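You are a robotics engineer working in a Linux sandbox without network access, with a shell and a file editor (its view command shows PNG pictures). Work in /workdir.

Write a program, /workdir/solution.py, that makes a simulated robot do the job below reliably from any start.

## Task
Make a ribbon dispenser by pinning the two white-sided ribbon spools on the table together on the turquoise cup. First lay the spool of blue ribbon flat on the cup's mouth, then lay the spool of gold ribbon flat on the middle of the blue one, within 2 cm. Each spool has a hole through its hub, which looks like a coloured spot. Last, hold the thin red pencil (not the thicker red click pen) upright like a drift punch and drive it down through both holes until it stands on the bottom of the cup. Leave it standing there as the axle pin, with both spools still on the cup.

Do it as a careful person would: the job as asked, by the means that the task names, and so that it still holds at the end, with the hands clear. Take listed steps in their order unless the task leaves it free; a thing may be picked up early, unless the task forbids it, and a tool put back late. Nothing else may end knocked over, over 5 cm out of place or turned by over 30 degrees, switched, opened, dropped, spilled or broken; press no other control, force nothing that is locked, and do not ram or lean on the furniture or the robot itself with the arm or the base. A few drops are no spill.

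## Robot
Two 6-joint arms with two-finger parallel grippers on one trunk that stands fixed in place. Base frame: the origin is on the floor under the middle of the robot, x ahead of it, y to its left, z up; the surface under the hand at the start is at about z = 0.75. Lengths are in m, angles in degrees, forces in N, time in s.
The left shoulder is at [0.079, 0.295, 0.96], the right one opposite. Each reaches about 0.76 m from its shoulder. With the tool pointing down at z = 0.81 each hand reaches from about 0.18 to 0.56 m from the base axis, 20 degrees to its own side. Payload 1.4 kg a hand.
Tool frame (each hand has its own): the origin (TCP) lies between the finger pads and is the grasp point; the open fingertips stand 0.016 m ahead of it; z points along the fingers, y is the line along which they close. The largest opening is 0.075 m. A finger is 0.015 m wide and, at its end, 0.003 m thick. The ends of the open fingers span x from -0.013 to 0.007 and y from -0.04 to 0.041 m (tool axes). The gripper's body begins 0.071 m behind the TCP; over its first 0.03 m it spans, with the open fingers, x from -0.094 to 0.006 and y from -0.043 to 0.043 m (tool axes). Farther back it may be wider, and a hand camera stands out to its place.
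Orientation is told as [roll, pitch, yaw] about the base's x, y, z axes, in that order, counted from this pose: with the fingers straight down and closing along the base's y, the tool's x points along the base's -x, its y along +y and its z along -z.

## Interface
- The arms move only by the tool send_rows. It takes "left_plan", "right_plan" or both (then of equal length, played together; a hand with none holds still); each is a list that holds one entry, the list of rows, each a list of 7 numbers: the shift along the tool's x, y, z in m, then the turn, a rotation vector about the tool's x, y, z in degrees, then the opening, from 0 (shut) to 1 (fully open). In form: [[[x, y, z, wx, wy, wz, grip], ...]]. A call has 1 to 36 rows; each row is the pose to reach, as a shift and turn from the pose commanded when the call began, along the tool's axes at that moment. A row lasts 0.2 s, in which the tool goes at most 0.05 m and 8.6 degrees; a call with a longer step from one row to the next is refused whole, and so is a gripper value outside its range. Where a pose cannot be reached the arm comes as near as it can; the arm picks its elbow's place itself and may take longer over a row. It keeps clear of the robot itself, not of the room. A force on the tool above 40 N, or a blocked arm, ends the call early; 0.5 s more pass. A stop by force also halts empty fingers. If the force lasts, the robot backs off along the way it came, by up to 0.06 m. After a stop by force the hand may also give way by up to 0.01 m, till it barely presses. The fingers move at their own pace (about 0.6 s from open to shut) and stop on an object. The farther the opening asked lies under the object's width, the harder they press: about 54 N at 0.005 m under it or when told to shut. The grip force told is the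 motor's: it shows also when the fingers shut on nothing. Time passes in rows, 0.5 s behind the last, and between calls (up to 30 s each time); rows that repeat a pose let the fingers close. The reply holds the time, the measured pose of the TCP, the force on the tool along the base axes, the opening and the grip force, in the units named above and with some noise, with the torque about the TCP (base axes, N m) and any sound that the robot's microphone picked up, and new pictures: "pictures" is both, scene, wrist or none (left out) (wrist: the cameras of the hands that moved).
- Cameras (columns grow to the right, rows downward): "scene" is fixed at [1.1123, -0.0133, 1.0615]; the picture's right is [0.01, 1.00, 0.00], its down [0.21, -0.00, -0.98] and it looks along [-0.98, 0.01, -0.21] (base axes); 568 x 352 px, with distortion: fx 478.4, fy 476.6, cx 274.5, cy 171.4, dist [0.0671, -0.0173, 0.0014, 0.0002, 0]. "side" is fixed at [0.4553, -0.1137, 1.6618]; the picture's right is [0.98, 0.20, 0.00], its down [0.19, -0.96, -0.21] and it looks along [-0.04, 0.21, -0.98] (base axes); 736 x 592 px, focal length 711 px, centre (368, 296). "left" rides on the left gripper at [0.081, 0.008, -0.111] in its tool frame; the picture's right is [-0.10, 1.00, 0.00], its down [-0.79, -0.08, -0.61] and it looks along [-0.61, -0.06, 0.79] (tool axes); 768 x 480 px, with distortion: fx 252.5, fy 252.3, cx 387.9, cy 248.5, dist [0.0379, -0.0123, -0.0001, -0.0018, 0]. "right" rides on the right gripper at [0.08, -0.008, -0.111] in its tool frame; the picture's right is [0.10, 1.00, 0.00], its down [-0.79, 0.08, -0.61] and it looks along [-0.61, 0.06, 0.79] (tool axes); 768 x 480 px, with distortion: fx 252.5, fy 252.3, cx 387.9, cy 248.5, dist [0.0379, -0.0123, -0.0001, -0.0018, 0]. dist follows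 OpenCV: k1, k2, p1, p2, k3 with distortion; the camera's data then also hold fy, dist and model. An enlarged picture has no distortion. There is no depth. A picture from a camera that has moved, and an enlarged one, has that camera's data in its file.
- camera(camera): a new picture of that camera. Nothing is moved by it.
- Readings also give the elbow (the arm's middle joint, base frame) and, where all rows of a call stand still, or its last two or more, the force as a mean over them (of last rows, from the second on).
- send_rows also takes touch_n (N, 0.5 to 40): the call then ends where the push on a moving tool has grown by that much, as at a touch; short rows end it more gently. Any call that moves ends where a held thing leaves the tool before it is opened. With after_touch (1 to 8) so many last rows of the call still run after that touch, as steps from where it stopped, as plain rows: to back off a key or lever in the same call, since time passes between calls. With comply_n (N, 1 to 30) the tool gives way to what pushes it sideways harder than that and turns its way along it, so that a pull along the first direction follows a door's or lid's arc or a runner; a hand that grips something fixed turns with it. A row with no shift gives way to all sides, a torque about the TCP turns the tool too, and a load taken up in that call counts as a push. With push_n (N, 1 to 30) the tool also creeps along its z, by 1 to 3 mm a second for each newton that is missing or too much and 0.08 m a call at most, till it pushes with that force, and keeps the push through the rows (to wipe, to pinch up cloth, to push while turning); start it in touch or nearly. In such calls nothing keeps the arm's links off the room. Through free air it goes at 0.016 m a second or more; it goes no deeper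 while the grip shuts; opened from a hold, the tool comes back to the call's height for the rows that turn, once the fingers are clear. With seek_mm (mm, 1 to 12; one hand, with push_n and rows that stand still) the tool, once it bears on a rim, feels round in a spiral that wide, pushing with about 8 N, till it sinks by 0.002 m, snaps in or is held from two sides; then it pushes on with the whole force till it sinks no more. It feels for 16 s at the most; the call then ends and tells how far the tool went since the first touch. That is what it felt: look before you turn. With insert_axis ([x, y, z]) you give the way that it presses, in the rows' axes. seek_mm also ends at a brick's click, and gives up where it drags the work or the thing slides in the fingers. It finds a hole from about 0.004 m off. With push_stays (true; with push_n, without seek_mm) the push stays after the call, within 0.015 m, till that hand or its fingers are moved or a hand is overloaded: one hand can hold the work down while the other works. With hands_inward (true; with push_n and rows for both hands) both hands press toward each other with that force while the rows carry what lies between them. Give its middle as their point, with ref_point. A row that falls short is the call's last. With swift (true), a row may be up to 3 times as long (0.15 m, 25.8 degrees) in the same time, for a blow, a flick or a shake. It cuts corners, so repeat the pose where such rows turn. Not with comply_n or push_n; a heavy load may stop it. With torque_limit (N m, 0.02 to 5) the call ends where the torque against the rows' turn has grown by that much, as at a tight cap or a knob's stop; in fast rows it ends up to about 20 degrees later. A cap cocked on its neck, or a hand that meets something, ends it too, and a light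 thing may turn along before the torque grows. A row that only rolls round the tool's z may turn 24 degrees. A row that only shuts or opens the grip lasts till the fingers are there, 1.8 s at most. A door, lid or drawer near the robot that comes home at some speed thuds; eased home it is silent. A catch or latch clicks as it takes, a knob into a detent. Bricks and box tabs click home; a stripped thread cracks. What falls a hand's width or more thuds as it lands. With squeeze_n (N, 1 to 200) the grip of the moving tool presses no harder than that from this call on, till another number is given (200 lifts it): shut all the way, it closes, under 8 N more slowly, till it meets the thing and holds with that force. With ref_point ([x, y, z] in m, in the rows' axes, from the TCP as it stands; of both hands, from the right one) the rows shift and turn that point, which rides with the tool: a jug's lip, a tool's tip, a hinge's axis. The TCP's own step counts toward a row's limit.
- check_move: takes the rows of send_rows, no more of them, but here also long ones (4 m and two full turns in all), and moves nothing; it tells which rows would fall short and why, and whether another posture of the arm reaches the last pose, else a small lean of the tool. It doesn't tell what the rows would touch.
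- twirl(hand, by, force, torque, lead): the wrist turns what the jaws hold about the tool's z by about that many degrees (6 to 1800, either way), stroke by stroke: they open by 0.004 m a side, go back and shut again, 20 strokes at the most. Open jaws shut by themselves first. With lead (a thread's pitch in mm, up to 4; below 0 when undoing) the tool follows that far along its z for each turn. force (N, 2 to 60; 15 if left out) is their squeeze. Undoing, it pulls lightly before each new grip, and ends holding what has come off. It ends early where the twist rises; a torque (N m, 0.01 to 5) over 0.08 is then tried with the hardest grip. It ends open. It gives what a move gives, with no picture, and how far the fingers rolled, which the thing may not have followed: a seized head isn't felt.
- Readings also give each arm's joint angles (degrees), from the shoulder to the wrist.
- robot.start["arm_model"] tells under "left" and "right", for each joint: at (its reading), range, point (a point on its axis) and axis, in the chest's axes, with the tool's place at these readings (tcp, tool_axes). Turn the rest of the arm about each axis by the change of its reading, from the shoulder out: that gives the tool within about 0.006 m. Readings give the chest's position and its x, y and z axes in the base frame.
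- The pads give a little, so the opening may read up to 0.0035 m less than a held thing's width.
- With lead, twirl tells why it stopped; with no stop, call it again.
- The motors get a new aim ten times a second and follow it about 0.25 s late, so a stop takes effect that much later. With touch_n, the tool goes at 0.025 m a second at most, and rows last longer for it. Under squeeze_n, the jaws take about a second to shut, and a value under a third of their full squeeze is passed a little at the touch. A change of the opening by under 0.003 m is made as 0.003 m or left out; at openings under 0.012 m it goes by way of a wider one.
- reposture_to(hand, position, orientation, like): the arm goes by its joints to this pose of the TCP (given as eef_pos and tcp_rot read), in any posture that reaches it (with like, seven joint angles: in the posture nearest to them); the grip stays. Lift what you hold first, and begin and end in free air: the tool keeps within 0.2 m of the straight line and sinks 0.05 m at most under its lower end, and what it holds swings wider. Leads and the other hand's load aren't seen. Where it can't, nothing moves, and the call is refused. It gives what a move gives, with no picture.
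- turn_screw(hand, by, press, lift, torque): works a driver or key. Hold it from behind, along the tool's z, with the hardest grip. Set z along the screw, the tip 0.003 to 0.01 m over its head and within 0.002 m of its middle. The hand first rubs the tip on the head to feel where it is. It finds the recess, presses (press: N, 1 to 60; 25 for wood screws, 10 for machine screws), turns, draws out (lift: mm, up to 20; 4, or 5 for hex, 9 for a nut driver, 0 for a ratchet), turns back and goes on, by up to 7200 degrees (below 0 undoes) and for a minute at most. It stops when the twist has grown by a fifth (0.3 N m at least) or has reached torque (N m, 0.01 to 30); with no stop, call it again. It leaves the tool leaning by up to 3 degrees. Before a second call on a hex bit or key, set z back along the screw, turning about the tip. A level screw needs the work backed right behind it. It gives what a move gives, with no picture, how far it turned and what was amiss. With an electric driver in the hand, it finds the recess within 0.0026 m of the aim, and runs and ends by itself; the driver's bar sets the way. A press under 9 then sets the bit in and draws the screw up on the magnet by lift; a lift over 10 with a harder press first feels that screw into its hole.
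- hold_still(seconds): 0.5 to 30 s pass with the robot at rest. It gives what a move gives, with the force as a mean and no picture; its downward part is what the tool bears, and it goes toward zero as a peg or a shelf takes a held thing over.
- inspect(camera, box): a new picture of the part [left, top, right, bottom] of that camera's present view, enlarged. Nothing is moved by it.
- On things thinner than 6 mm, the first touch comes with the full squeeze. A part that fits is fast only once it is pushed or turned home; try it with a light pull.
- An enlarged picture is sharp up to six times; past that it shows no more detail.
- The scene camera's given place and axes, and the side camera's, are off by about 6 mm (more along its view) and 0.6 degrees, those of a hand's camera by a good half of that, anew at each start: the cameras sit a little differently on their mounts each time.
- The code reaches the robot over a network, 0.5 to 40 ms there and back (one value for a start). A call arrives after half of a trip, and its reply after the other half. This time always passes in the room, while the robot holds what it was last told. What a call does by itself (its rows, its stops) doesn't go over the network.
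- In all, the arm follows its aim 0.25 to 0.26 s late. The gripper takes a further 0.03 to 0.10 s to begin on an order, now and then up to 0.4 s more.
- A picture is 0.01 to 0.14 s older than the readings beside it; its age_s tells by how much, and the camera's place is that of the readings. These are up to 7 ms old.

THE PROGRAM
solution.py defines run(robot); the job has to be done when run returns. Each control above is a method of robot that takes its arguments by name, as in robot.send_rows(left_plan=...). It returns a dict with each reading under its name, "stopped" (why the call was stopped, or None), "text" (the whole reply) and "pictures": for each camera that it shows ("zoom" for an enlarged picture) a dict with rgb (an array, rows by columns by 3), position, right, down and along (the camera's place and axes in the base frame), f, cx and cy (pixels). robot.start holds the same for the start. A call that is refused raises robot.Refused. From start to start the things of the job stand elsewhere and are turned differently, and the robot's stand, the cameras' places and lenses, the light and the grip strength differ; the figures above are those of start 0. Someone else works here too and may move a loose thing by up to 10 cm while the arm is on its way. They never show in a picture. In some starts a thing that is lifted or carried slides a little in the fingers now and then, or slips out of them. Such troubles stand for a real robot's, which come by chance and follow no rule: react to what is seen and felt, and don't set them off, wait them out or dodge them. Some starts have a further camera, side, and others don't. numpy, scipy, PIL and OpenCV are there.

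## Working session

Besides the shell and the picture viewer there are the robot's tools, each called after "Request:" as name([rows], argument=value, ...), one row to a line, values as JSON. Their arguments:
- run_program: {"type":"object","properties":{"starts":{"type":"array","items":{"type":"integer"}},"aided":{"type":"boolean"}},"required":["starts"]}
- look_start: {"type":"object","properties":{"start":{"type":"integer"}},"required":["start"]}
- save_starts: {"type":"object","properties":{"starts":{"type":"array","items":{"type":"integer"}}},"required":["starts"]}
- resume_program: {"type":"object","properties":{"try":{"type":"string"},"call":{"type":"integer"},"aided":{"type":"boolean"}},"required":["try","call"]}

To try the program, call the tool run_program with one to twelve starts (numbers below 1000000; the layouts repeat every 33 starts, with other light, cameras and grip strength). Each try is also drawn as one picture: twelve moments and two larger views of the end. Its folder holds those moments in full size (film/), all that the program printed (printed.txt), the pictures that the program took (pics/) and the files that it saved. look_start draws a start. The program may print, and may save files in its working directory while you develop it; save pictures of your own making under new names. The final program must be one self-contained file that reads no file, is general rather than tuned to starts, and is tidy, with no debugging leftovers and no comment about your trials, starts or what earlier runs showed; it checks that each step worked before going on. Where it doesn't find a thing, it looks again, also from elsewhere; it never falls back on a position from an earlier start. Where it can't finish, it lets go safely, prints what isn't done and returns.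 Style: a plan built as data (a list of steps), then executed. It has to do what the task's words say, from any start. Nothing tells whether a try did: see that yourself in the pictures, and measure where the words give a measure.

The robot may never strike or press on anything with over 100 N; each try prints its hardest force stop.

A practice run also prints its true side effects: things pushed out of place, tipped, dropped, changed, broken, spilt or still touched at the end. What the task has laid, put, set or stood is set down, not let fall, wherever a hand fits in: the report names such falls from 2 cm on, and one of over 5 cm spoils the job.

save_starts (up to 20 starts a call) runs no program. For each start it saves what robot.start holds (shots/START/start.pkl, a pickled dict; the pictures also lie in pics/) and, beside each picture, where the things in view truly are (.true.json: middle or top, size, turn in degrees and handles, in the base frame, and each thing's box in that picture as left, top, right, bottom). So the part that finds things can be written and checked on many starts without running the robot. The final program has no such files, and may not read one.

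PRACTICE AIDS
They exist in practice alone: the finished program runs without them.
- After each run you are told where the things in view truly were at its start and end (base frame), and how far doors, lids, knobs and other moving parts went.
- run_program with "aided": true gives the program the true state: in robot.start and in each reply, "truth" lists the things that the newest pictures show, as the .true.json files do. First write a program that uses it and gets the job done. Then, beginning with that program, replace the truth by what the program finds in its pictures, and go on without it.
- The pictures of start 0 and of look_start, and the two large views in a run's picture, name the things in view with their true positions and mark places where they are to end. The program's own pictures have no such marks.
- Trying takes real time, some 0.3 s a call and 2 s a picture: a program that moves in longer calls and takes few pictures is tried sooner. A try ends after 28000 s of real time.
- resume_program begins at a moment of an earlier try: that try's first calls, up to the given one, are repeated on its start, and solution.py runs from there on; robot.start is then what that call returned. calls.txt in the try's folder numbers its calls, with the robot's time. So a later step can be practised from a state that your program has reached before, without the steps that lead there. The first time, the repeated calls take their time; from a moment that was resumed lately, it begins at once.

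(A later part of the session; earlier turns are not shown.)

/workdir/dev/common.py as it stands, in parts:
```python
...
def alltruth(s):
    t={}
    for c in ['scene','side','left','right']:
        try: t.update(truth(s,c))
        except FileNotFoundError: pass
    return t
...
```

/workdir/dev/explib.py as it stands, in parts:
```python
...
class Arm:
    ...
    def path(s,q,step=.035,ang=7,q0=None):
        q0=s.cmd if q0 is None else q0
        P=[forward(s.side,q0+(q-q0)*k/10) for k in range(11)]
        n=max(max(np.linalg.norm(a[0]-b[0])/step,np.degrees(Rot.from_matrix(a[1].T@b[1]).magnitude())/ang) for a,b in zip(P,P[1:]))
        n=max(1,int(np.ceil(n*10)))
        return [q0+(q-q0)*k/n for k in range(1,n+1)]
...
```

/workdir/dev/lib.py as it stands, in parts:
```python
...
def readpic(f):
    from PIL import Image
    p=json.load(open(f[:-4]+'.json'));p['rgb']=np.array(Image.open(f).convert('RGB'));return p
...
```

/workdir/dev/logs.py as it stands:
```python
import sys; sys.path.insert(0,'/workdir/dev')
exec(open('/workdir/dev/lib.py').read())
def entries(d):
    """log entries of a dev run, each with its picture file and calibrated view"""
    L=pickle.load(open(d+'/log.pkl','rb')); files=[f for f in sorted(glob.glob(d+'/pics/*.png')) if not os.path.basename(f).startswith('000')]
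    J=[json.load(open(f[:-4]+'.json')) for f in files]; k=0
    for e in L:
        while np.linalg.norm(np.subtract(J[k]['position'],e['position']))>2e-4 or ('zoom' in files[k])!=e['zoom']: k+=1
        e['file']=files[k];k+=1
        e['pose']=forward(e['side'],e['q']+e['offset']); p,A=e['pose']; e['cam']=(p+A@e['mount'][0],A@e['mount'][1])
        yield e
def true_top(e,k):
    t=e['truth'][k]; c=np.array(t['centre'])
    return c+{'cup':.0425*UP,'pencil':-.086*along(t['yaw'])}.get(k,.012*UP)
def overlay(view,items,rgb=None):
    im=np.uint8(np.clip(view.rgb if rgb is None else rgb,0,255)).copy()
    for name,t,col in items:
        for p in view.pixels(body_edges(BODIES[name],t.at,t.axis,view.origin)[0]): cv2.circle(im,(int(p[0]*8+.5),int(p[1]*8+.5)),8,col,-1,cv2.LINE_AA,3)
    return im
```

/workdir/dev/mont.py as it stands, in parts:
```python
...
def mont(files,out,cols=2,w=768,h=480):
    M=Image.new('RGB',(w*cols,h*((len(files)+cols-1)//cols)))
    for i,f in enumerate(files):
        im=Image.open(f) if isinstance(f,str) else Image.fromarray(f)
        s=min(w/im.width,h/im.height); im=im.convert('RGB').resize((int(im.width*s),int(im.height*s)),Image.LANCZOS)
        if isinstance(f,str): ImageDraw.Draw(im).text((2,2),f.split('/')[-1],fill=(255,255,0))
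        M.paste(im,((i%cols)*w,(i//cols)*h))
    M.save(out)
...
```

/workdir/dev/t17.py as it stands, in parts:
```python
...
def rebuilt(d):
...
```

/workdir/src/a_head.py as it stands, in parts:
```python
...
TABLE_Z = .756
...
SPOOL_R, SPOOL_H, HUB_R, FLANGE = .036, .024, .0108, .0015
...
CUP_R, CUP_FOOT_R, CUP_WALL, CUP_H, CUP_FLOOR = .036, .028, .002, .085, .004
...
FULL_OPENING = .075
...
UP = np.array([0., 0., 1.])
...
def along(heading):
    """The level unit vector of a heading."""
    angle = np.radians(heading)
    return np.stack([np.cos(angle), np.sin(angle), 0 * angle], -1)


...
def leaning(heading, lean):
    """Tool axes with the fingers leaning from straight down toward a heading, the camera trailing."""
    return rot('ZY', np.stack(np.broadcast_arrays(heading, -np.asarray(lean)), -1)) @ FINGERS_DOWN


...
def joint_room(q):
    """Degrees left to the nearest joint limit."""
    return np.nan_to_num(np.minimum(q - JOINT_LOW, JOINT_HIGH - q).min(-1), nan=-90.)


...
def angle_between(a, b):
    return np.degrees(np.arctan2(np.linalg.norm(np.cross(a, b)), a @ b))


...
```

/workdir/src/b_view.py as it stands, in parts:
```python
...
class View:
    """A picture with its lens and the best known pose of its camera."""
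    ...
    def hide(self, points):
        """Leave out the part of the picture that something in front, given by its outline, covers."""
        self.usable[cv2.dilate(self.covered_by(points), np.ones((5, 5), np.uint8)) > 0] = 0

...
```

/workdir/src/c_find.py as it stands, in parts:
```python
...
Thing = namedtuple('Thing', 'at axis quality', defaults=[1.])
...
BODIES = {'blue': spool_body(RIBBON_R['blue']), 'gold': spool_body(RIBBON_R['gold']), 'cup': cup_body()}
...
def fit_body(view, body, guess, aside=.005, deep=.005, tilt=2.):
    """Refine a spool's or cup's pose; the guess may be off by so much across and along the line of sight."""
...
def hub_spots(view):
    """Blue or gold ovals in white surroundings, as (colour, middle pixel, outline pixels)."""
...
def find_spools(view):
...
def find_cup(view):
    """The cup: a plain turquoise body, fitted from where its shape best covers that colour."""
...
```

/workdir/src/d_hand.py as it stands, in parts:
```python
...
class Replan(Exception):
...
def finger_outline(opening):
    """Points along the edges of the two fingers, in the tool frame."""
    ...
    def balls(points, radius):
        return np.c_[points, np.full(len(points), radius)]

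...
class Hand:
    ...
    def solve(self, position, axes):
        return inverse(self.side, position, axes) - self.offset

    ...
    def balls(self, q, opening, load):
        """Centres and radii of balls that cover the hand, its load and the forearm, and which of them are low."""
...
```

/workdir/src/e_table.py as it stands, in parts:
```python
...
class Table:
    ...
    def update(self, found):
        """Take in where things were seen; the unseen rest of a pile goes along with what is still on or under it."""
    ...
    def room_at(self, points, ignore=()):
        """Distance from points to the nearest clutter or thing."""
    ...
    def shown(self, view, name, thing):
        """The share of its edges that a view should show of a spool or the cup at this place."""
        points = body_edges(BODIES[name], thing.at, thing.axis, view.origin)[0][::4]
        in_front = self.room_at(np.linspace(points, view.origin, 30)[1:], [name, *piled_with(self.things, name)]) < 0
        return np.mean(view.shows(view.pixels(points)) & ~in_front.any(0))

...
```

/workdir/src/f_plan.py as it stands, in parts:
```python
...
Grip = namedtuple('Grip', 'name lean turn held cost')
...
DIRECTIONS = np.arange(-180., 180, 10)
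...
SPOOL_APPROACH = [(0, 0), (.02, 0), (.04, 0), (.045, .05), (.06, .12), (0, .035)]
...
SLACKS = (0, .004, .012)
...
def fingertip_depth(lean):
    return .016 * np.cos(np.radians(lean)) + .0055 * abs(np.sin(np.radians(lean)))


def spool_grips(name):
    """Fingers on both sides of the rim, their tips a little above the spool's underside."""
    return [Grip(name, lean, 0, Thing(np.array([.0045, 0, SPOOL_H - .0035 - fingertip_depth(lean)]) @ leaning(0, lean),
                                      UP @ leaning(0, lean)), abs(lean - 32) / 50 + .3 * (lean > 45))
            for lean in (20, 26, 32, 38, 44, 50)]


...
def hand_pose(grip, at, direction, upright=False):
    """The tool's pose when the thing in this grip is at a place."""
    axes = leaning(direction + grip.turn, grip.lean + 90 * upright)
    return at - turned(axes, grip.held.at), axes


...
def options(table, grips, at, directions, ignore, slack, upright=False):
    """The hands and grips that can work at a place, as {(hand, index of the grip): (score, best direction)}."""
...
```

```bash
cd /workdir; cat dev/t9.py dev/lib.py dev/sv.py dev/data.py; ls dev; cat dev/t18.py dev/t19.py; grep -v settle runs/018_start15/trace.txt | tail -50 | cut -c1-200
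```

```text
# offline planner test on the saved layouts with true things and a crude album
import sys; sys.path.insert(0,'/workdir/dev')
exec(open('/workdir/dev/lib.py').read())
exec(open('/workdir/dev/data.py').read())
class R: pass
def world(s):
    r=R(); r.start=load(s); job=Job(r); T=alltruth(s); t=job.table
    for k,n in NAMES.items():
        if n not in T: return None
        c=np.array(T[n]['centre'],float)
        job.things[k]=Thing(c-.086*along(T[n]['yaw']),along(T[n]['yaw'])) if k=='pencil' else Thing(np.r_[c[:2],TABLE_Z+(CUP_H if k=='cup' else SPOOL_H)],UP)
    solid=np.zeros(t.voxels.shape[:3],bool); V=t.voxels
    c=np.array(T['winter mini album']['centre']); piv=c+[.048,.003,0]
    hull=piv[:2]+np.array([[-.021,-.117],[-.085,-.085],[-.126,-.001],[-.10,.06],[.02,.05],[.035,0]])*1.06
    m=np.array([[cv2.pointPolygonTest(np.float32(hull),(float(p[0]),float(p[1])),True)>-.002 for p in row] for row in V[:,:,0]])
    solid=m[...,None]&(V[...,2]<.902); sh=c-[.466,.333,0]
    t.to_clutter=(distance_transform_edt(~solid)-.5)*VOXEL if solid.any() else t.to_clutter
    t.mat=np.uint8((V[:,:,0,0]-sh[0]>.335)&(V[:,:,0,0]-sh[0]<.745)&(V[:,:,0,1]-sh[1]>-.175)&(V[:,:,0,1]-sh[1]<.42))
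    return job
if __name__=='__main__':
  for s in map(int,sys.argv[1:]):
    job=world(s)
    if not job: print(s,'incomplete');continue
    th=job.things; print(s,{k:(v.at[:2]*1e3).round().astype(int).tolist() for k,v in th.items()})
    for name,sup in (('blue','cup'),('gold','blue'),('pencil','gold')):
        for it in range(4):
            t0=time.time()
            goal=np.r_[th[sup].at[:2],PENCIL_IN_CUP] if name=='pencil' else th[sup].at+SPOOL_H*UP
            try: m=choose_move(job.table,name,goal,() if name=='pencil' else ('cup',sup))
            except Setback as e: print('   ',e); th[name]=Thing(goal,UP); break
            if name!='pencil' or m.score<1: print('   ',name,'%.2f'%m.score,m.hand.side,'lean',m.grip.lean,'turn',m.grip.turn,'take %.0f'%m.take_direction,'spot',None if m.spot is None else m.spot[:2],'put',m.put_direction,'%.1fs'%(time.time()-t0))
            if m.spot is None: th[name]=Thing(goal,UP);break
            th[name]=Thing(m.spot,-along(m.put_direction) if name=='pencil' else UP)
import glob,os
for _f in sorted(glob.glob('/workdir/src/*.py')): exec(compile(open(_f).read(),_f,'exec'))
from common import load,truth,alltruth
from mont import mont
import pickle,json,time
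np.set_printoptions(precision=2,suppress=True,linewidth=170)
def readpic(f):
    from PIL import Image
    p=json.load(open(f[:-4]+'.json'));p['rgb']=np.array(Image.open(f).convert('RGB'));return p
def nominal(st,side,pic=None):
    p=np.array(st[side+'_eef_pos']);R=rot('xyz',st[side+'_tcp_rot'])@FINGERS_DOWN
    o,A=picture_pose(pic or st['pictures'][side]);return R.T@(o-p),R.T@A
import sys; sys.path.insert(0,'/workdir/dev')
exec(open('/workdir/dev/lib.py').read())
def show_survey(d):
    S=pickle.load(open(d+'/survey.pkl','rb'))
    h=(S['clutter']<0).sum(2); m=S['mat']
    im=np.zeros(m.shape+(3,),np.uint8)+60; im[m>0]=(200,200,200)
    im[h>0]=np.stack([np.clip(100+h*8,0,255),np.clip(h*12-60,0,255),0*h],-1)[h>0]
    K=8; im=cv2.resize(im,None,fx=K,fy=K,interpolation=cv2.INTER_NEAREST)
    P=lambda p:(int(((p[1]-WORK_LOW[1])/.01+.5)*K),int(((p[0]-WORK_LOW[0])/.01+.5)*K))
    for k,(at,ax,q) in S['things'].items():
        if k=='pencil': cv2.line(im,P(at),P(at+.172*ax),(255,0,0),3)
        else: cv2.circle(im,P(at),int(3.6*K),{'blue':(0,0,255),'gold':(200,170,0),'cup':(0,200,200)}[k],2)
    for i in range(0,h.shape[0],3):
        for j in range(0,h.shape[1],3):
            if h[i:i+3,j:j+3].max()>0: cv2.putText(im,str(h[i:i+3,j:j+3].max()),(j*K+2,i*K+16),0,.35,(255,255,255),1)
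    return S,im
if __name__=='__main__':
    S,im=show_survey(sys.argv[1])
    mont([s[1] for s in S['shots']]+[im,sys.argv[1]+'/pics/000_scene.png'],'/workdir/view/a.png',3,640,400)
NAMES={'blue':'blue ribbon spool','gold':'gold ribbon spool','cup':'brush water cup','pencil':'pencil'}
def true_things(T):
    o={}
    for k,n in NAMES.items():
        if n in T:
            c=np.array(T[n]['centre'],float)
            o[k]=c+{'cup':.0425*UP,'pencil':-.086*along(T[n]['yaw'])}.get(k,.012*UP)
    return o
def wide_pictures():
    for s in range(20):
        st=load(s)
        for side in('left','right'): yield f's{s}{side[0]}',st['pictures'][side],true_things(alltruth(s))
    for r in (2,8):
        for i,e in enumerate(pickle.load(open(f'runs/005_start{r}/log.pkl','rb'))): yield f'r{r}_{i}',e['r']['pictures'][e['side']],true_things(alltruth(r))
al.py
an1.py
an2.py
an3.py
an4.py
chk.py
common.py
data.py
dbg.py
e1.py
e2.py
e3.py
e5.py
e6.py
e7.py
ed.py
ev.sh
explib.py
kin.py
kin0.py
lib.py
logs.py
mont.py
old_view.py
reach.py
rel.py
sv.py
t1.py
t10.py
t11.py
t12.py
t13.py
t14.py
t15.py
t16.py
t17.py
t18.py
t19.py
t2.py
t3.py
t4.py
t5.py
t6.py
t7.py
t8.py
t9.py
table.py
vis0.py
# prior fits on logged wide pictures: true place vs. displaced belief
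import sys; __argv=sys.argv; sys.argv=sys.argv[:1]
exec(open('/workdir/dev/t17.py').read()); exec(open('/workdir/dev/logs.py').read())
rng=np.random.default_rng(1); rows=[]
for d in sorted(glob.glob(__argv[1])):
    s,S,job=rebuilt(d); H={h.side:h for h in job.hands}
    for i,e in enumerate(entries(d)):
        if e['zoom'] or i<6: continue
        v=View(readpic(e['file']),e['cam']); p,A=e['pose']
        for part in [*finger_outline(e['gap']),np.array([(x, y, -.066) for x in (-.4, .006) for y in (-.07, .07)])]: v.hide(p+part@A.T)
        if e['load']: h=Thing(*e['load'][1]); v.hide(outline(e['load'][0],Thing(p+A@h.at,A@h.axis)))
        job.things.clear()
        job.things.update({k:Thing(*t) for k,t in e['things'].items()})
        sighted={**find_cup(v),**find_spools(v)}
        for k in ('gold','blue','cup'):
            if k not in job.things or k not in e['truth'] or any(k in under(job.things,o) for o in ('gold','blue')): continue
            kn=job.things[k]; true=level_distance(kn.at,true_top(e,k))<.025 and e['truth'][k].get('tilt',0)<5
            sh=job.table.shown(v,k,kn)
            if true and sh>.3:
                f=fit_body(v,BODIES[k],kn,.006,.008,1.5); g=sighted.get(k)
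                rows.append(('T',k,sh,f.quality,np.linalg.norm(f.at-kn.at)*1e3,angle_between(f.axis,UP),g.quality if g else 0,np.linalg.norm(g.at-f.at)*1e3 if g else 0,bool(e['load']),os.path.basename(d),os.path.basename(e['file'])))
            for _ in range(3*true):
                b=kn._replace(at=kn.at+rng.uniform(.04,.1)*along(rng.uniform(0,360)))
                sh=job.table.shown(v,k,b)
                if sh>.3:
                    f=fit_body(v,BODIES[k],b,.006,.008,1.5)
                    rows.append(('F',k,sh,f.quality,np.linalg.norm(f.at-b.at)*1e3,angle_between(f.axis,UP),0,0,bool(e['load']),os.path.basename(d),os.path.basename(e['file'])))
for k in ('cup','blue','gold'):
  for t in 'TF':
    for lo,hi in((.3,.6),(.6,1.1)):
      q=[r[3] for r in rows if r[0]==t and r[1]==k and lo<r[2]<=hi]
      if q: print(k,t,lo,len(q),np.quantile(q,[0,.1,.5,.9,1]))
for r in rows:
    if r[0]=='T' and (r[3]<.62 or r[7]>10 or r[4]>12) or r[0]=='F' and r[3]>.52: print(*[('%.2f'%x if isinstance(x,float) else x) for x in map(lambda x: float(x) if isinstance(x,np.floating) else x,r)])
print('hover',[(r[1],round(float(r[2]),2),round(float(r[3]),2)) for r in rows if r[0]=='T' and r[8] and r[2]<.9])
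# why the cup finder misses
import sys; __argv=sys.argv; sys.argv=sys.argv[:1]
exec(open('/workdir/dev/t17.py').read()); exec(open('/workdir/dev/logs.py').read())
for d in sorted(glob.glob(__argv[1])):
    out=[]
    for i,e in enumerate(entries(d)):
        if i>=6: break
        v=View(readpic(e['file']),e['cam']); p,A=e['pose']
        for part in [*finger_outline(e['gap']),np.array([(x, y, -.066) for x in (-.4, .006) for y in (-.07, .07)])]: v.hide(p+part@A.T)
        c=find_cup(v).get('cup'); t=true_top(e,'cup')
        f=c if c else fit_body(v,BODIES['cup'],Thing(t,UP),.012,.012,2.5)
        red, green, blue = np.moveaxis(np.log((v.rgb + 4) / mat_colour(v)), -1, 0)
        inside = cv2.erode(v.covered_by(outline('cup', f)) & v.usable, np.ones((5, 5), np.uint8)) > 0
        pattern = np.abs(green - cv2.blur(green, (7, 7)))
        if inside.any(): out.append(f"{'+' if c else '-'}{f.quality*100:.0f}/{np.quantile(pattern[inside],.7)*1e3:.0f}/{np.median((green-red)[inside])*100:.0f}/{np.median((blue-green)[inside])*100:.0f}"+('!' if np.linalg.norm(f.at-t)>.05 else ''))
    print(os.path.basename(d),*out)
  91.5 #52   travel left [330,360,1020] err [ 0.8 -0.8  1.1]
  94.0 #53   travel right [360,-270,1020] err [ 0.7  0.3 -1.6]
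  94.0 #54 look right pencil[499,-42,760] cup[508,-6,843] blue[508,-6,868] gold[654,44,749] unsure gold off [-0.9  0.3 -0.4  0.8 -0.4  0.2]
  97.6 #55   travel right [420,-50,1020] err [-0.4  1.5  0.5]
  97.6 #56 look right pencil[506,-42,760] cup[506,-6,840] blue[507,-6,865] gold[654,44,749] unsure gold off [-0.9  0.2 -0.6  0.8 -0.5  0. ]
 100.9 #57   travel right [500,-170,1020] err [ 0.2 -1.1 -0.8]
 100.9 #58 look right pencil[506,-42,760] cup[507,-8,841] blue[507,-8,866] gold[639,23,772]  off [-1.   0.2 -0.7  0.9 -0.5  0. ]
 100.9 #58 MOVE gold 0.64 left lean 44 turn 0 take -60 spot None put -30.0
 106.0 #59   travel right [330,-360,1020] err [0.8 0.  1.5]
 112.3 #60   travel left [607,79,887] err [-1.6  1.1  0.2]
 112.3 #61 look left pencil[506,-42,760] cup[507,-7,842] blue[508,-7,867] gold[639,23,772]  off [-0.8 -0.1 -0.7 -1.3  0.8 -1.3]
 112.3 #61   missing gold
 117.8 #63   travel left [330,360,1020] err [ 0.5  0.1 -0.3]
 120.2 #64   travel right [360,-270,1020] err [ 0.6  0.3 -0.7]
 120.2 #65 look right pencil[503,-44,760] cup[507,-7,842] blue[508,-7,867] gold[647,33,761] unsure gold off [-1.   0.2 -0.7  1.  -0.5  0. ]
 124.1 #66   travel right [420,-50,1020] err [-2.1 -0.2  0.8]
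 124.1 #67 look right pencil[507,-43,760] cup[507,-7,840] blue[507,-7,865] gold[647,33,761] unsure gold off [-0.9  0.2 -0.6  0.9 -0.6 -0. ]
 127.7 #68   travel right [500,-170,1020] err [-0.4 -1.4 -0.7]
 127.7 #69 look right pencil[507,-43,760] cup[506,-7,840] blue[507,-7,865] gold[639,23,771]  off [-1.   0.2 -0.8  1.1 -0.6 -0. ]
 127.7 #69 MOVE gold 0.62 left lean 44 turn 0 take -60 spot None put -30.0
 133.0 #70   travel right [330,-360,1020] err [0.2 0.2 0.9]
 139.2 #71   travel left [607,79,886] err [0.3 0.  1.4]
 139.2 #72 look left pencil[507,-43,760] cup[508,-7,842] blue[508,-7,866] gold[635,16,779]  off [-0.7 -0.1 -0.7 -1.2  0.8 -1.4]
 139.2 #74 !! MOVED gold [625,26,768] [697,19,768]
 142.2 #75 look left pencil[507,-43,760] cup[507,-8,842] blue[508,-8,866] gold[635,16,779]  off [-0.7  0.  -0.7 -1.2  0.7 -1.4]
 142.2 #75   missing gold
 142.2 #77 measure raised Setback('the gold is not where it should be')
 148.7 #78   travel left [330,360,1020] err [-0.5  0.5  0.2]
 151.1 #79   travel right [360,-270,1020] err [ 2.2 -2.3  0.1]
 151.1 #80 look right pencil[504,-43,760] cup[508,-4,835] blue[508,-4,859] gold[720,22,763] unsure blue gold off [-0.9  0.3 -1.   1.2 -0.7 -0.2]
 155.2 #81   travel right [420,-50,1020] err [-0.4  1.   0.7]
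 155.2 #82 look right pencil[507,-44,760] cup[507,-8,841] blue[507,-8,866] gold[719,12,769] unsure gold off [-0.9  0.3 -0.9  1.1 -0.7 -0.1]
 158.7 #83   travel right [500,-170,1020] err [-0.8 -1.2 -1.7]
 158.7 #84 look right pencil[507,-44,760] cup[507,-8,841] blue[507,-8,866] gold[714,15,771]  off [-1.   0.4 -1.1  1.3 -0.7 -0.1]
 158.7 #84 choose_move raised Setback('no hand has room to move the gold')
 166.1 #85   travel right [360,-270,1020] err [ 1.  -0.   0.9]
 166.1 #86 look right pencil[505,-46,760] cup[506,-10,839] blue[507,-10,864] gold[724,20,761] unsure blue gold off [-0.9  0.3 -1.1  1.3 -0.7 -0.1]
 169.7 #87   travel right [420,-50,1020] err [0.6 1.3 0.4]
 169.7 #88 look right pencil[507,-44,760] cup[507,-8,841] blue[507,-8,866] gold[718,12,771]  off [-1.   0.3 -1.   1.2 -0.7 -0. ]
 169.7 #88 choose_move raised Setback('no hand has room to move the gold')
 176.4 #89   travel right [360,-270,1020] err [ 0.1  0.2 -0.2]
 176.4 #90 look right pencil[504,-45,760] cup[506,-9,838] blue[506,-9,863] gold[721,19,764] unsure blue gold off [-0.9  0.3 -1.1  1.4 -0.7 -0.1]
 180.3 #91   travel right [420,-50,1020] err [0.5 1.4 0.5]
 180.3 #92 look right pencil[507,-45,760] cup[507,-8,841] blue[508,-8,866] gold[717,10,771]  off [-1.   0.3 -1.1  1.3 -0.7 -0. ]
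 180.3 #92 choose_move raised Setback('no hand has room to move the gold')
 186.7 #93   travel right [360,-270,1020] err [0.1 1.3 0.2]
 186.7 #94 look right pencil[505,-45,760] cup[507,-8,838] blue[508,-8,863] gold[723,21,762] unsure blue gold off [-0.9  0.3 -1.3  1.4 -0.7 -0. ]
 190.9 #95   travel right [420,-50,1020] err [-0.1 -0.4  1.1]
 190.9 #96 look right pencil[507,-44,760] cup[506,-8,841] blue[507,-8,866] gold[715,11,773]  off [-1.   0.3 -1.1  1.3 -0.7  0. ]
 196.0 #97   travel right [330,-360,1020] err [-1.7 -0.  -0.2]
```

View /workdir/runs/018_start15/film.png

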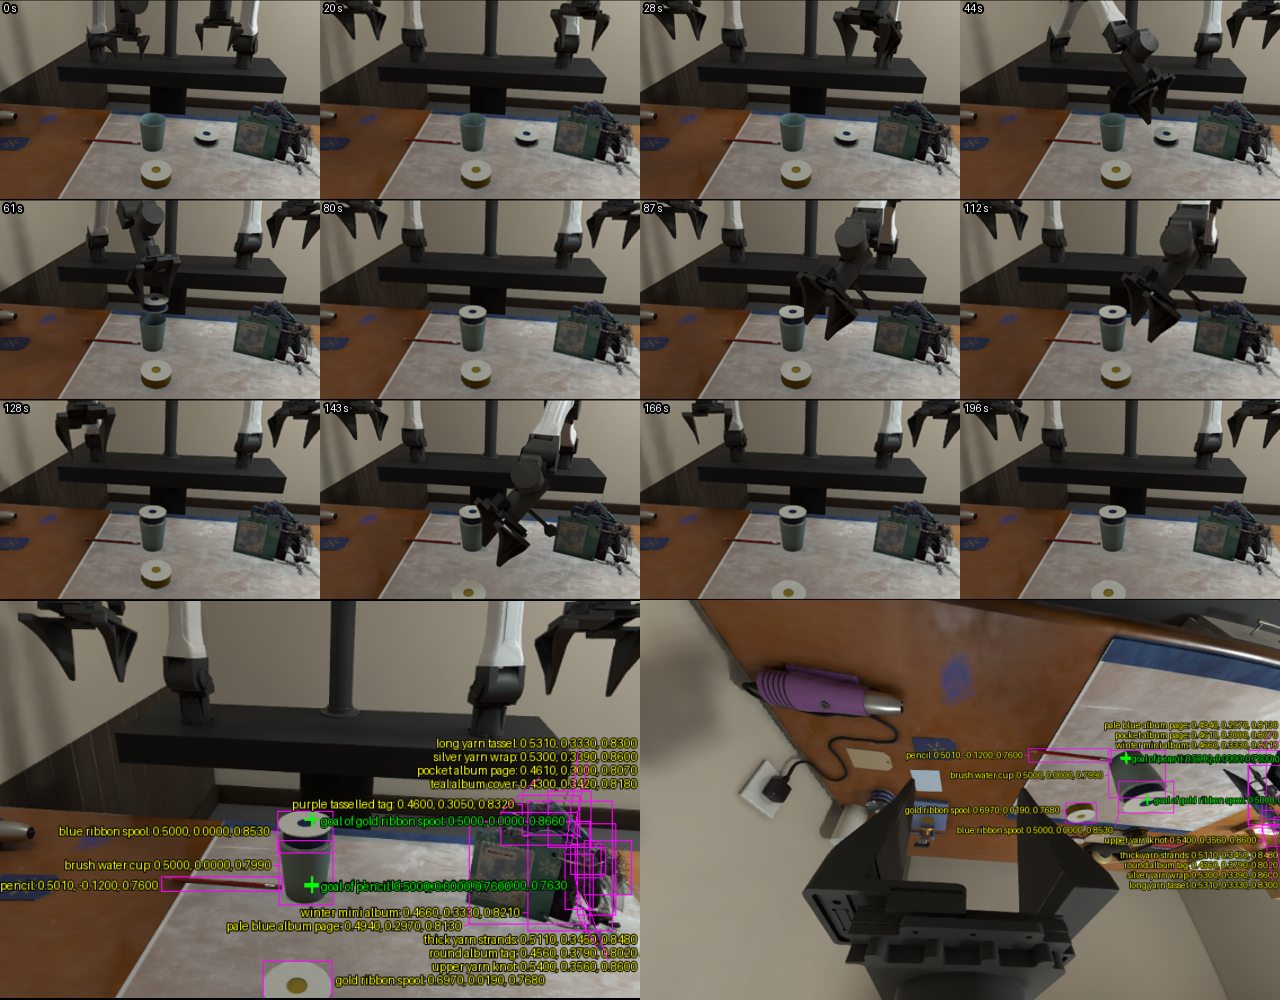

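```bash
cd /workdir; cat > dev/t20.py <<'EOF'
import sys; __argv=sys.argv; sys.argv=sys.argv[:1]
exec(open('/workdir/dev/t17.py').read()); exec(open('/workdir/dev/logs.py').read())
d=__argv[1]; s,S,job=rebuilt(d); H={h.side:h for h in job.hands}; ims=[]
for e in entries(d):
    if e['call'] not in map(int,__argv[2:]): continue
    v=View(readpic(e['file']),e['cam']); p,A=e['pose']
    for part in [*finger_outline(e['gap']-.003),np.array([(x, y, -.066) for x in (-.4, .006) for y in (-.07, .07)])]: v.hide(p+part@A.T)
    job.things.clear(); job.things.update({k:Thing(*t) for k,t in e['things'].items()})
    sighted={**find_cup(v),**find_spools(v)}
    print(e['call'],os.path.basename(e['file']),[(n,m.round()) for n,m,o in hub_spots(v)])
    for k,t in sighted.items(): print('  sighted',k,t.at*1e3,'tilt %.1f q %.2f shown %.2f'%(angle_between(t.axis,UP),t.quality,job.table.shown(v,k,t)))
    items=[]
    for k in ('gold','blue','cup'):
        if k in job.things:
            f=fit_body(v,BODIES[k],job.things[k],.006,.008,1.5); print('  prior',k,job.things[k].at*1e3,'->',f.at*1e3,'q %.2f shown %.2f'%(f.quality,job.table.shown(v,k,job.things[k])))
            items.append((k,job.things[k],(255,0,0)))
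    ims.append(overlay(v,items+[(k,t,(0,255,0)) for k,t in sighted.items()]))
mont(ims,'view/a.png',2,768,480)
EOF
python3 dev/t20.py runs/018_start15 61 72 75 80; grep -n missing runs/018_start15/trace.txt
```

```text
61 075_left.png [('gold', array([372., 139.])), ('blue', array([195., 244.]))]
  sighted cup [507.57  -5.93 843.43] tilt 0.2 q 0.62 shown 1.00
  sighted gold [634.22  16.69 780.91] tilt 0.6 q 0.64 shown 1.00
  sighted blue [507.41  -7.15 867.6 ] tilt 0.3 q 0.70 shown 1.00
  prior gold [638.62  22.89 771.64] -> [636.43  11.8  776.66] q 0.59 shown 1.00
  prior blue [506.92  -7.74 865.69] -> [507.38  -7.29 867.55] q 0.70 shown 1.00
  prior cup [506.52  -7.71 840.82] -> [507.58  -5.91 843.48] q 0.63 shown 1.00
72 089_left.png [('gold', array([369., 136.])), ('blue', array([190., 242.]))]
  sighted cup [507.33  -6.46 842.64] tilt 0.3 q 0.63 shown 1.00
  sighted gold [633.92  16.62 780.54] tilt 0.4 q 0.65 shown 1.00
  sighted blue [507.23  -7.37 866.9 ] tilt 0.3 q 0.70 shown 1.00
  prior gold [638.74  23.2  770.99] -> [634.8   14.23 778.74] q 0.62 shown 1.00
  prior blue [506.9   -7.06 865.19] -> [507.21  -7.52 866.87] q 0.70 shown 1.00
  prior cup [506.5   -7.03 840.32] -> [507.37  -6.43 842.67] q 0.63 shown 1.00
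75 092_left.png []
  sighted cup [508.61  -5.08 843.54] tilt 1.1 q 0.74 shown 0.92
  prior gold [635.42  16.09 778.89] -> [629.09   1.19 781.87] q 0.14 shown 1.00
  prior blue [508.08  -6.54 866.47] -> [507.72  -8.8  866.99] q 0.66 shown 0.79
  prior cup [507.68  -6.5  841.6 ] -> [507.98  -8.05 842.07] q 0.78 shown 0.97
80 098_right.png [('gold', array([258., 136.])), ('gold', array([249., 134.])), ('gold', array([429., 277.])), ('gold', array([248., 124.])), ('gold', array([230., 246.]))]
  sighted gold [719.49  22.12 762.28] tilt 3.8 q 0.85 shown 1.00
  prior gold [635.42  16.09 778.89] -> [647.71  17.09 785.48] q 0.32 shown 0.43
  prior blue [507.63  -8.15 866.45] -> [506.67  -6.69 861.79] q 0.60 shown 0.33
  prior cup [507.24  -8.11 841.58] -> [507.21  -3.77 833.96] q 0.69 shown 0.53
43:  85.9 #50   missing gold
55: 112.3 #61   missing gold
70: 142.2 #75   missing gold
```

View /workdir/view/a.png

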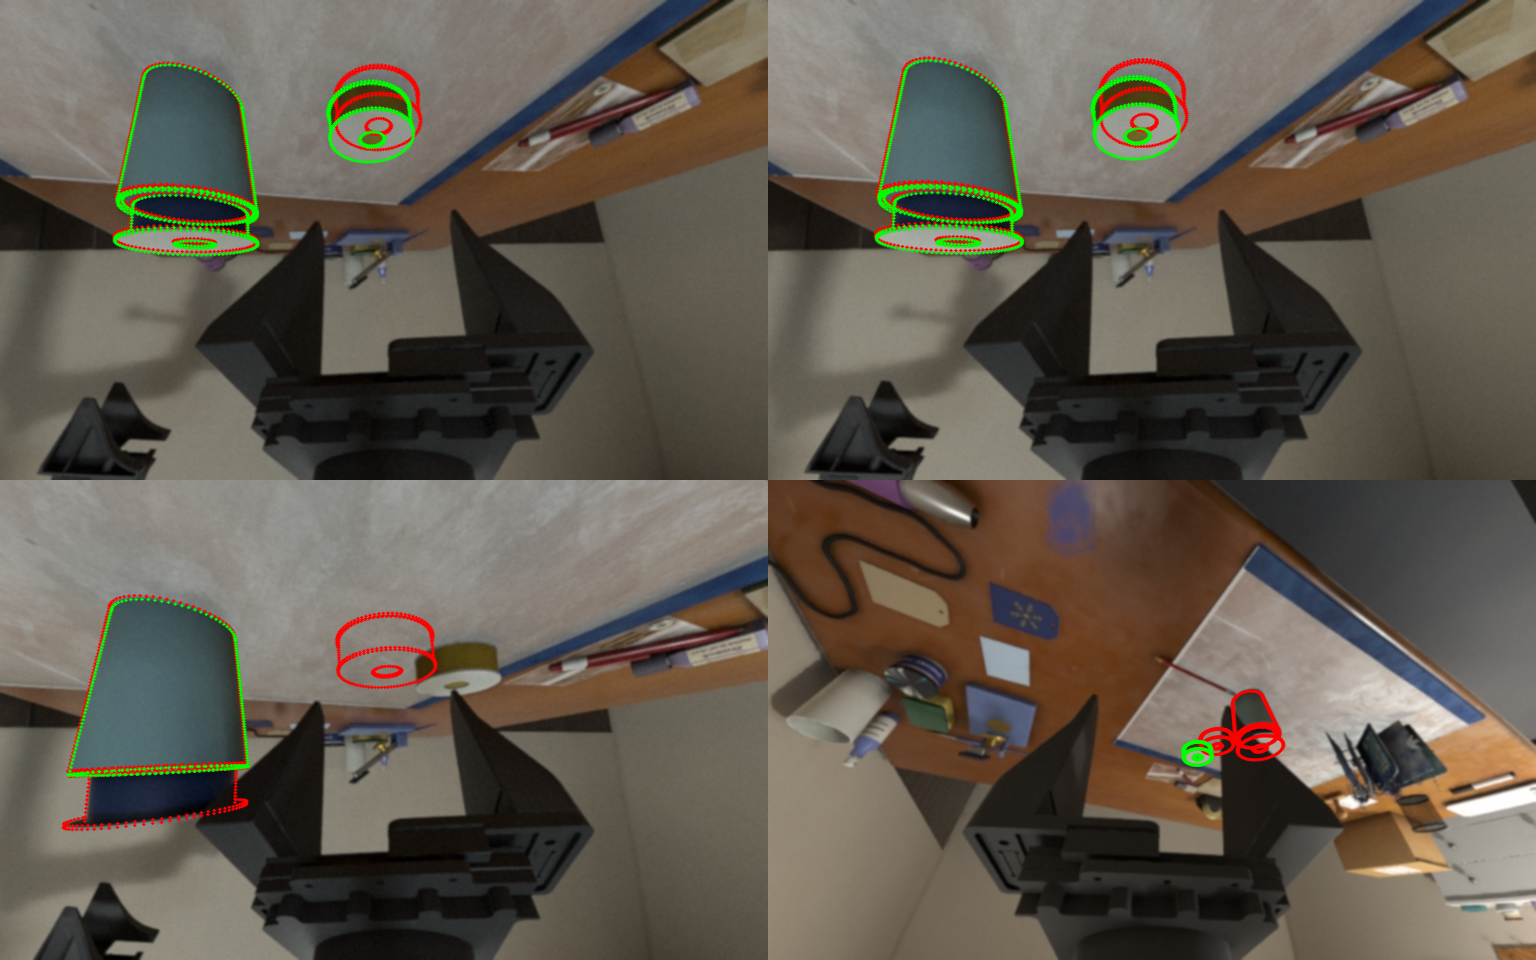

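```bash
cd /workdir; cat > dev/t21.py <<'EOF'
# feasibility map for taking the gold spool, with the blue one on the cup
import sys; __argv=sys.argv; sys.argv=sys.argv[:1]
exec(open('/workdir/dev/t17.py').read())
def true_job(d):
    s,S,job=rebuilt(d); T=alltruth(s%33)
    for h in job.hands: h.offset=np.zeros(6)
    for k,n in {'blue':'blue ribbon spool','gold':'gold ribbon spool','cup':'brush water cup','pencil':'pencil'}.items():
        c=np.array(T[n]['centre'],float)
        job.things[k]=Thing(c-.086*along(T[n]['yaw']),along(T[n]['yaw'])) if k=='pencil' else Thing(np.r_[c[:2],TABLE_Z+(CUP_H if k=='cup' else SPOOL_H)],UP)
    return s,job
if __argv[0].endswith('t21.py'):
  for s in range(20):
    T=alltruth(s); print(s,*[(n[:5],(np.array(T[n]['centre'][:2])*1e3).round().astype(int).tolist()) for n in ('brush water cup','blue ribbon spool','gold ribbon spool','pencil','winter mini album') if n in T])
  s,job=true_job(__argv[1]); th=job.things; th['blue']=Thing(th['cup'].at+SPOOL_H*UP,UP)
  ys=np.arange(-.15,.25,.02); print('    ',*['%3d'%round(y*100) for y in ys])
  for x in np.arange(.5,.77,.02):
    row=[]
    for y in ys:
        th['gold']=Thing(np.array([x,y,TABLE_Z+SPOOL_H]),UP); c='  .'
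        if job.table.room_at(th['gold'].at[None],['gold'])[0]<.04: c='  #'
        else:
          for i,slack in enumerate(SLACKS):
            o=options(job.table,spool_grips('gold'),th['gold'].at,DIRECTIONS,(),slack)
            if o: k=max(o,key=lambda k:o[k][0]); c=' '+k[0].side[0]+str(i); break
        row.append(c)
    print('%.2f'%x,*row)
EOF
time python3 dev/t21.py runs/018_start15
```

```text
0 ('brush', [488, 23]) ('blue ', [416, 178]) ('gold ', [555, 146]) ('penci', [501, -120]) ('winte', [466, 333])
1 ('brush', [520, -40]) ('blue ', [317, 105]) ('gold ', [558, 143]) ('penci', [451, -120]) ('winte', [416, 333])
2 ('brush', [450, 0]) ('blue ', [354, 16]) ('gold ', [543, 125]) ('penci', [451, -120]) ('winte', [416, 333])
3 ('brush', [450, -50]) ('blue ', [411, 61]) ('gold ', [655, -27]) ('penci', [451, -170]) ('winte', [416, 283])
4 ('brush', [467, 28]) ('blue ', [395, 171]) ('gold ', [610, 128]) ('penci', [501, -120]) ('winte', [466, 333])
5 ('brush', [450, 0]) ('blue ', [430, 151]) ('gold ', [566, 31]) ('penci', [451, -120]) ('winte', [416, 333])
6 ('brush', [413, -54]) ('blue ', [345, 90]) ('gold ', [554, 124]) ('penci', [501, -120]) ('winte', [466, 333])
7 ('brush', [479, -22]) ('blue ', [381, 24]) ('gold ', [591, 118]) ('penci', [501, -170]) ('winte', [466, 283])
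8 ('brush', [415, -38]) ('blue ', [369, 59]) ('gold ', [607, 28]) ('penci', [501, -120]) ('winte', [466, 333])
9 ('brush', [402, 38]) ('blue ', [381, 140]) ('gold ', [569, 192]) ('penci', [501, -70]) ('winte', [466, 383])
10 ('brush', [537, 7]) ('blue ', [340, 94]) ('gold ', [577, 164]) ('penci', [451, -70]) ('winte', [416, 383])
11 ('brush', [630, -110]) ('blue ', [430, 32]) ('gold ', [660, 17]) ('penci', [551, -170]) ('winte', [516, 283])
12 ('brush', [560, -28]) ('blue ', [421, 168]) ('gold ', [589, 161]) ('penci', [451, -70]) ('winte', [416, 383])
13 ('brush', [585, -99]) ('blue ', [467, 118]) ('gold ', [616, 103]) ('penci', [501, -120]) ('winte', [466, 333])
14 ('brush', [550, 0]) ('blue ', [397, 153]) ('gold ', [620, 175]) ('penci', [551, -120]) ('winte', [516, 333])
15 ('brush', [500, 0]) ('blue ', [452, 149]) ('gold ', [625, 26]) ('penci', [501, -120]) ('winte', [466, 333])
16 ('brush', [509, -21]) ('blue ', [479, 100]) ('gold ', [604, 47]) ('penci', [451, -120]) ('winte', [416, 333])
17 ('brush', [450, 0]) ('blue ', [370, 110]) ('gold ', [545, 161]) ('penci', [451, -120]) ('winte', [416, 333])
18 ('brush', [461, -41]) ('blue ', [407, 90]) ('gold ', [609, 112]) ('penci', [551, -120]) ('winte', [516, 333])
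19 ('brush', [565, -78]) ('blue ', [505, 47]) ('gold ', [649, 122]) ('penci', [501, -170]) ('winte', [466, 283])
     -15 -13 -11  -9  -7  -5  -3  -1   1   3   5   7   9  11  13  15  17  19  21  23
0.50   #   #   #   #   #   #   #   #   #   #   #   #  l0  l0  l0  r0   #   #   #   #
0.52   #   #   #   #   #   #   #   #   #   #   #   #  l0  l0  l0  l0   #   #   #   #
0.54   #   #   #   #   #   #   #   #   #   #   #  l2  l0  l0  l0  l0  l2   #   #   #
0.56  r0  r0  r0  r0  r0  r0   #   #   #   #  l1  l2  l0  l0  l0  l0  l2   .   .   #
0.58  r0  r0  r0  r0  r0  r0  r2   .   .  l2  l2  l2  l0  l0  l0  l0  l0  l2   .   .
0.60  r0  r0  r0  r0  r0  r0  r0  r2  l2  l0  l0  l1  l0  l0  l0  l0  l0  l0  l1  l2
0.62  r0  r0  r0  r0  r0  r0  r0  r0  l0  l0  l0  l0  l0  l0  l0  l0  l0  l0  l0  l1
0.64  r0  r0  r0  r0  r0  r0  r0  r0  l0  l0  l0  l0  l0  l0  l0  l0  l0  l0  l0  l0
0.66  r0  r0  r0  r0  r0  r0  r0  r0  l0  l0  l0  l0  l0  l0  l0  l0  l0  l0  l0  l0
0.68  r0  r0  r0  r0  r0  r0  r0  r0  l0  l0  l0  l0  l0  l0  l0  l0  l0  l0  l0  l0
0.70  r0  r0  r0  r0  r0  r0   .   .   .   .  l0  l0  l0  l0  l0  l0  l0  l0  l0  l0
0.72  r0  r0  r0  r1   .   .   .   .   .   .   .   .  l1  l0  l0  l0  l0  l0  l0  l0
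0.74   .   .   .   .   .   .   .   .   .   .   .   .   .   .   .   .  l1  l0  l2  l0
0.76   .   .   .   .   .   .   .   .   .   .   .   .   .   .   .   .   .   .   .   .
real	0m12.358s
user	0m12.361s
sys	0m0.199s
```

```bash
cd /workdir; cat > dev/t22.py <<'EOF'
import sys; __a=sys.argv; sys.argv=['x']
exec(open('/workdir/dev/t21.py').read())
s,job=true_job(__a[1]); th=job.things; th['blue']=Thing(th['cup'].at+SPOOL_H*UP,UP)
at=np.array([float(__a[2]),float(__a[3]),TABLE_Z+SPOOL_H]); th['gold']=Thing(at,UP)
for hand in job.hands:
  for lean in (32,38,44,50,54):
    held=Thing(np.array([.0045, 0, SPOOL_H - .0035 - fingertip_depth(lean)]) @ leaning(0, lean), UP @ leaning(0, lean)); grip=Grip('gold',lean,0,held,0)
    out=[]
    for d in DIRECTIONS:
        p,A=hand_pose(grip,at,d); q=np.array([hand.solve(p-b*along(d)+u*UP,A) for b,u in SPOOL_APPROACH]); room=joint_room(q).min()
        if room>-3:
            c,r,low=hand.balls(q,FULL_OPENING,None); cl=job.table.room_at(c,['gold'])-r; h=c[...,2]-TABLE_Z+.05*low-r
            i=np.unravel_index(cl.argmin(),cl.shape); out.append('%d:%.0f/%.0f@%d,%d/%.0f'%(d,room,cl.min()*1e3,i[0],i[1]-len(r),h.min()*1e3))
    print(hand.side,lean,*out)
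EOF
python3 dev/t22.py runs/018_start15 .697 .019; python3 dev/t22.py runs/018_start15 .715 .01
```

```text
right 32
right 38
right 44
right 50
right 54
left 32
left 38
left 44
left 50
left 54 -40:9/40@4,-10/-1 -30:16/40@3,-40/-1 -20:17/24@1,-11/-1 -10:11/-9@2,-11/-1
right 32
right 38
right 44
right 50
right 54
left 32
left 38
left 44
left 50
left 54
```

```bash
cd /workdir; grep -H "MOVED" runs/*/trace.txt | cut -c1-120; grep -il -E "moved|slid|slip" runs/*/printed.txt | head; cat runs/018_start15/printed.txt
```

```text
runs/013_start1/trace.txt: 213.8 #142 !! MOVED pencil [519,-39,846] [518,-35,846]
runs/014_start0/trace.txt:  28.2 #17 !! MOVED blue [416,178,768] [367,136,768]
runs/014_start0/trace.txt: 137.0 #86 !! MOVED pencil [501,-120,760] [496,-120,760]
runs/014_start0/trace.txt: 218.2 #144 !! MOVED pencil [486,19,846] [485,15,846]
runs/014_start3/trace.txt: 228.1 #157 !! MOVED pencil [449,-47,846] [445,-44,846]
runs/014_start4/trace.txt: 311.3 #218 !! MOVED pencil [463,28,846] [461,32,846]
runs/014_start5/trace.txt:  28.5 #17 !! MOVED blue [430,151,768] [478,156,768]
runs/014_start5/trace.txt:  31.5 #19 !! MOVED blue [480,156,768] [504,157,768]
runs/014_start6/trace.txt:  28.8 #16 !! MOVED cup [413,-54,799] [464,20,799]
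runs/014_start6/trace.txt:  51.3 #30 !! MOVED cup [464,20,799] [522,-14,788]
runs/014_start6/trace.txt:  60.3 #35 !! MOVED cup [522,-14,788] [521,-18,787]
runs/014_start6/trace.txt:  67.5 #40 !! MOVED cup [523,-19,787] [528,-22,787]
runs/016_start11/trace.txt: 408.1 #264 !! MOVED pencil [631,-111,846] [631,-116,846]
runs/016_start2/trace.txt: 207.1 #153 !! MOVED pencil [452,1,852] [448,1,846]
runs/016_start6/trace.txt: 203.7 #134 !! MOVED pencil [418,55,760] [417,59,760]
runs/016_start9/trace.txt:  28.9 #19 !! MOVED blue [381,140,768] [391,211,768]
runs/016_start9/trace.txt: 248.2 #174 !! MOVED pencil [404,37,846] [400,33,846]
runs/018_start10/trace.txt:  39.9 #20 !! MOVED blue [340,94,768] [314,159,768]
runs/018_start10/trace.txt: 258.9 #183 !! MOVED pencil [538,6,846] [532,5,846]
runs/018_start12/trace.txt: 207.4 #144 !! MOVED pencil [561,-28,846] [566,-28,846]
runs/018_start14/trace.txt: 289.0 #194 !! MOVED pencil [550,-4,854] [547,3,846]
runs/018_start15/trace.txt: 139.2 #74 !! MOVED gold [625,26,768] [697,19,768]
runs/018_start16/trace.txt: 235.5 #164 !! MOVED pencil [509,-22,846] [514,-22,846]
runs/018_start17/trace.txt:  40.4 #20 !! MOVED blue [370,110,768] [331,188,768]
runs/018_start17/trace.txt: 160.5 #99 !! MOVED blue [451,-1,853] [452,4,853]
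runs/018_start17/trace.txt: 160.5 #99 !! MOVED gold [451,-1,877] [453,6,877]
runs/018_start17/trace.txt: 248.8 #170 !! MOVED pencil [454,6,846] [450,3,846]
runs/018_start18/trace.txt: 250.9 #175 !! MOVED pencil [461,-40,846] [457,-45,846]
runs/018_start19/trace.txt: 318.2 #220 !! MOVED pencil [566,-79,846] [565,-83,846]
runs/003_start2/printed.txt
runs/003_start8/printed.txt
runs/004_start2/printed.txt
runs/004_start8/printed.txt
looking again for: gold
looking again for: gold
the gold is not where it should be
no hand has room to move the gold
no hand has room to move the gold
no hand has room to move the gold
Not done: lay the gold spool on the blue one
Not done: drive the pencil down through both hubs
```

```bash
cd /workdir; for d in runs/014* runs/016* runs/018*; do echo -n "$(basename $d): "; grep HELD $d/trace.txt | sed -E 's/.*(blue|gold) HELD.*tool \[([^]]*)\] gap ([0-9.]*).*/\1 \2 \3/' | awk '{if($1!=p){printf "| %s %s %s %s %s ",$1,$2,$3,$4,$5};p=$1}'; echo; done; grep -i -E "moved|slid|slip" runs/003_start2/printed.txt | head -3 | cut -c1-200
```

```text
014_start0: | blue -10.4 1.6 2.1 0.0688 | gold -6.9 -0. 0.7 0.0691 
014_start2: 
014_start3: | blue -7. 0.5 -0.5 0.0677 | gold -5.4 1.2 -0.8 0.0662 
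014_start4: | blue -6.3 -0.5 -0.7 0.0652 | gold -8.1 -0.5 1.2 0.0677 
014_start5: | blue -7.5 -0.9 1.8 0.0692 | gold -6.9 -1. 0.9 0.0684 
014_start6: | blue -6.6 -0.8 1.5 0.0643 
016_start11: | blue -9.8 0.5 1.6 0.0679 | gold -9. 1.3 -0.8 0.0658 
016_start2: | blue -9.5 -0.4 0.9 0.0687 | gold -6.7 -0.6 1.9 0.0686 
016_start6: | blue -6.1 0. -0. 0.0687 | gold -6.8 -1. 3.4 0.0694 
016_start7: | blue -1.1 -0.3 -2.9 0.0645 | gold -7.5 -0.7 1.3 0.0679 
016_start8: | blue -2.4 -1. 0.7 0.0644 | gold -3.8 -1.2 1.7 0.0643 
016_start9: | blue -5.3 0.5 0.6 0.0667 | gold -6.5 1.3 -0.2 0.0691 
018_start10: | blue -5.4 0.7 0.9 0.0684 | gold -5.8 -0.2 -3.1 0.0671 
018_start12: | blue -6.5 -0.5 -0.7 0.0688 | gold -7.4 0.3 0.2 0.065 
018_start13: | blue -7.1 0.3 0.2 0.0688 | gold -5.6 -0. -1. 0.0688 
018_start14: | blue -5.5 -0. 0.3 0.0643 | gold -9.6 -0.1 4.1 0.0689 
018_start15: | blue -7.1 0.5 1.4 0.067 
018_start16: | blue -8.3 0.4 0.6 0.0688 | gold -7.5 -0. 0.4 0.0662 
018_start17: | blue -6.8 0.3 -0.1 0.0678 | gold -7.1 -0.1 0.4 0.0688 
018_start18: | blue -6.6 -0.2 -1.2 0.0683 | gold -8. 0.2 -0.9 0.0677 
018_start19: | blue -6.1 0.3 0.1 0.065 | gold -8.4 0.2 -1.8 0.0687 
Refused: row 1 steps farther than a row can; nothing moved
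```

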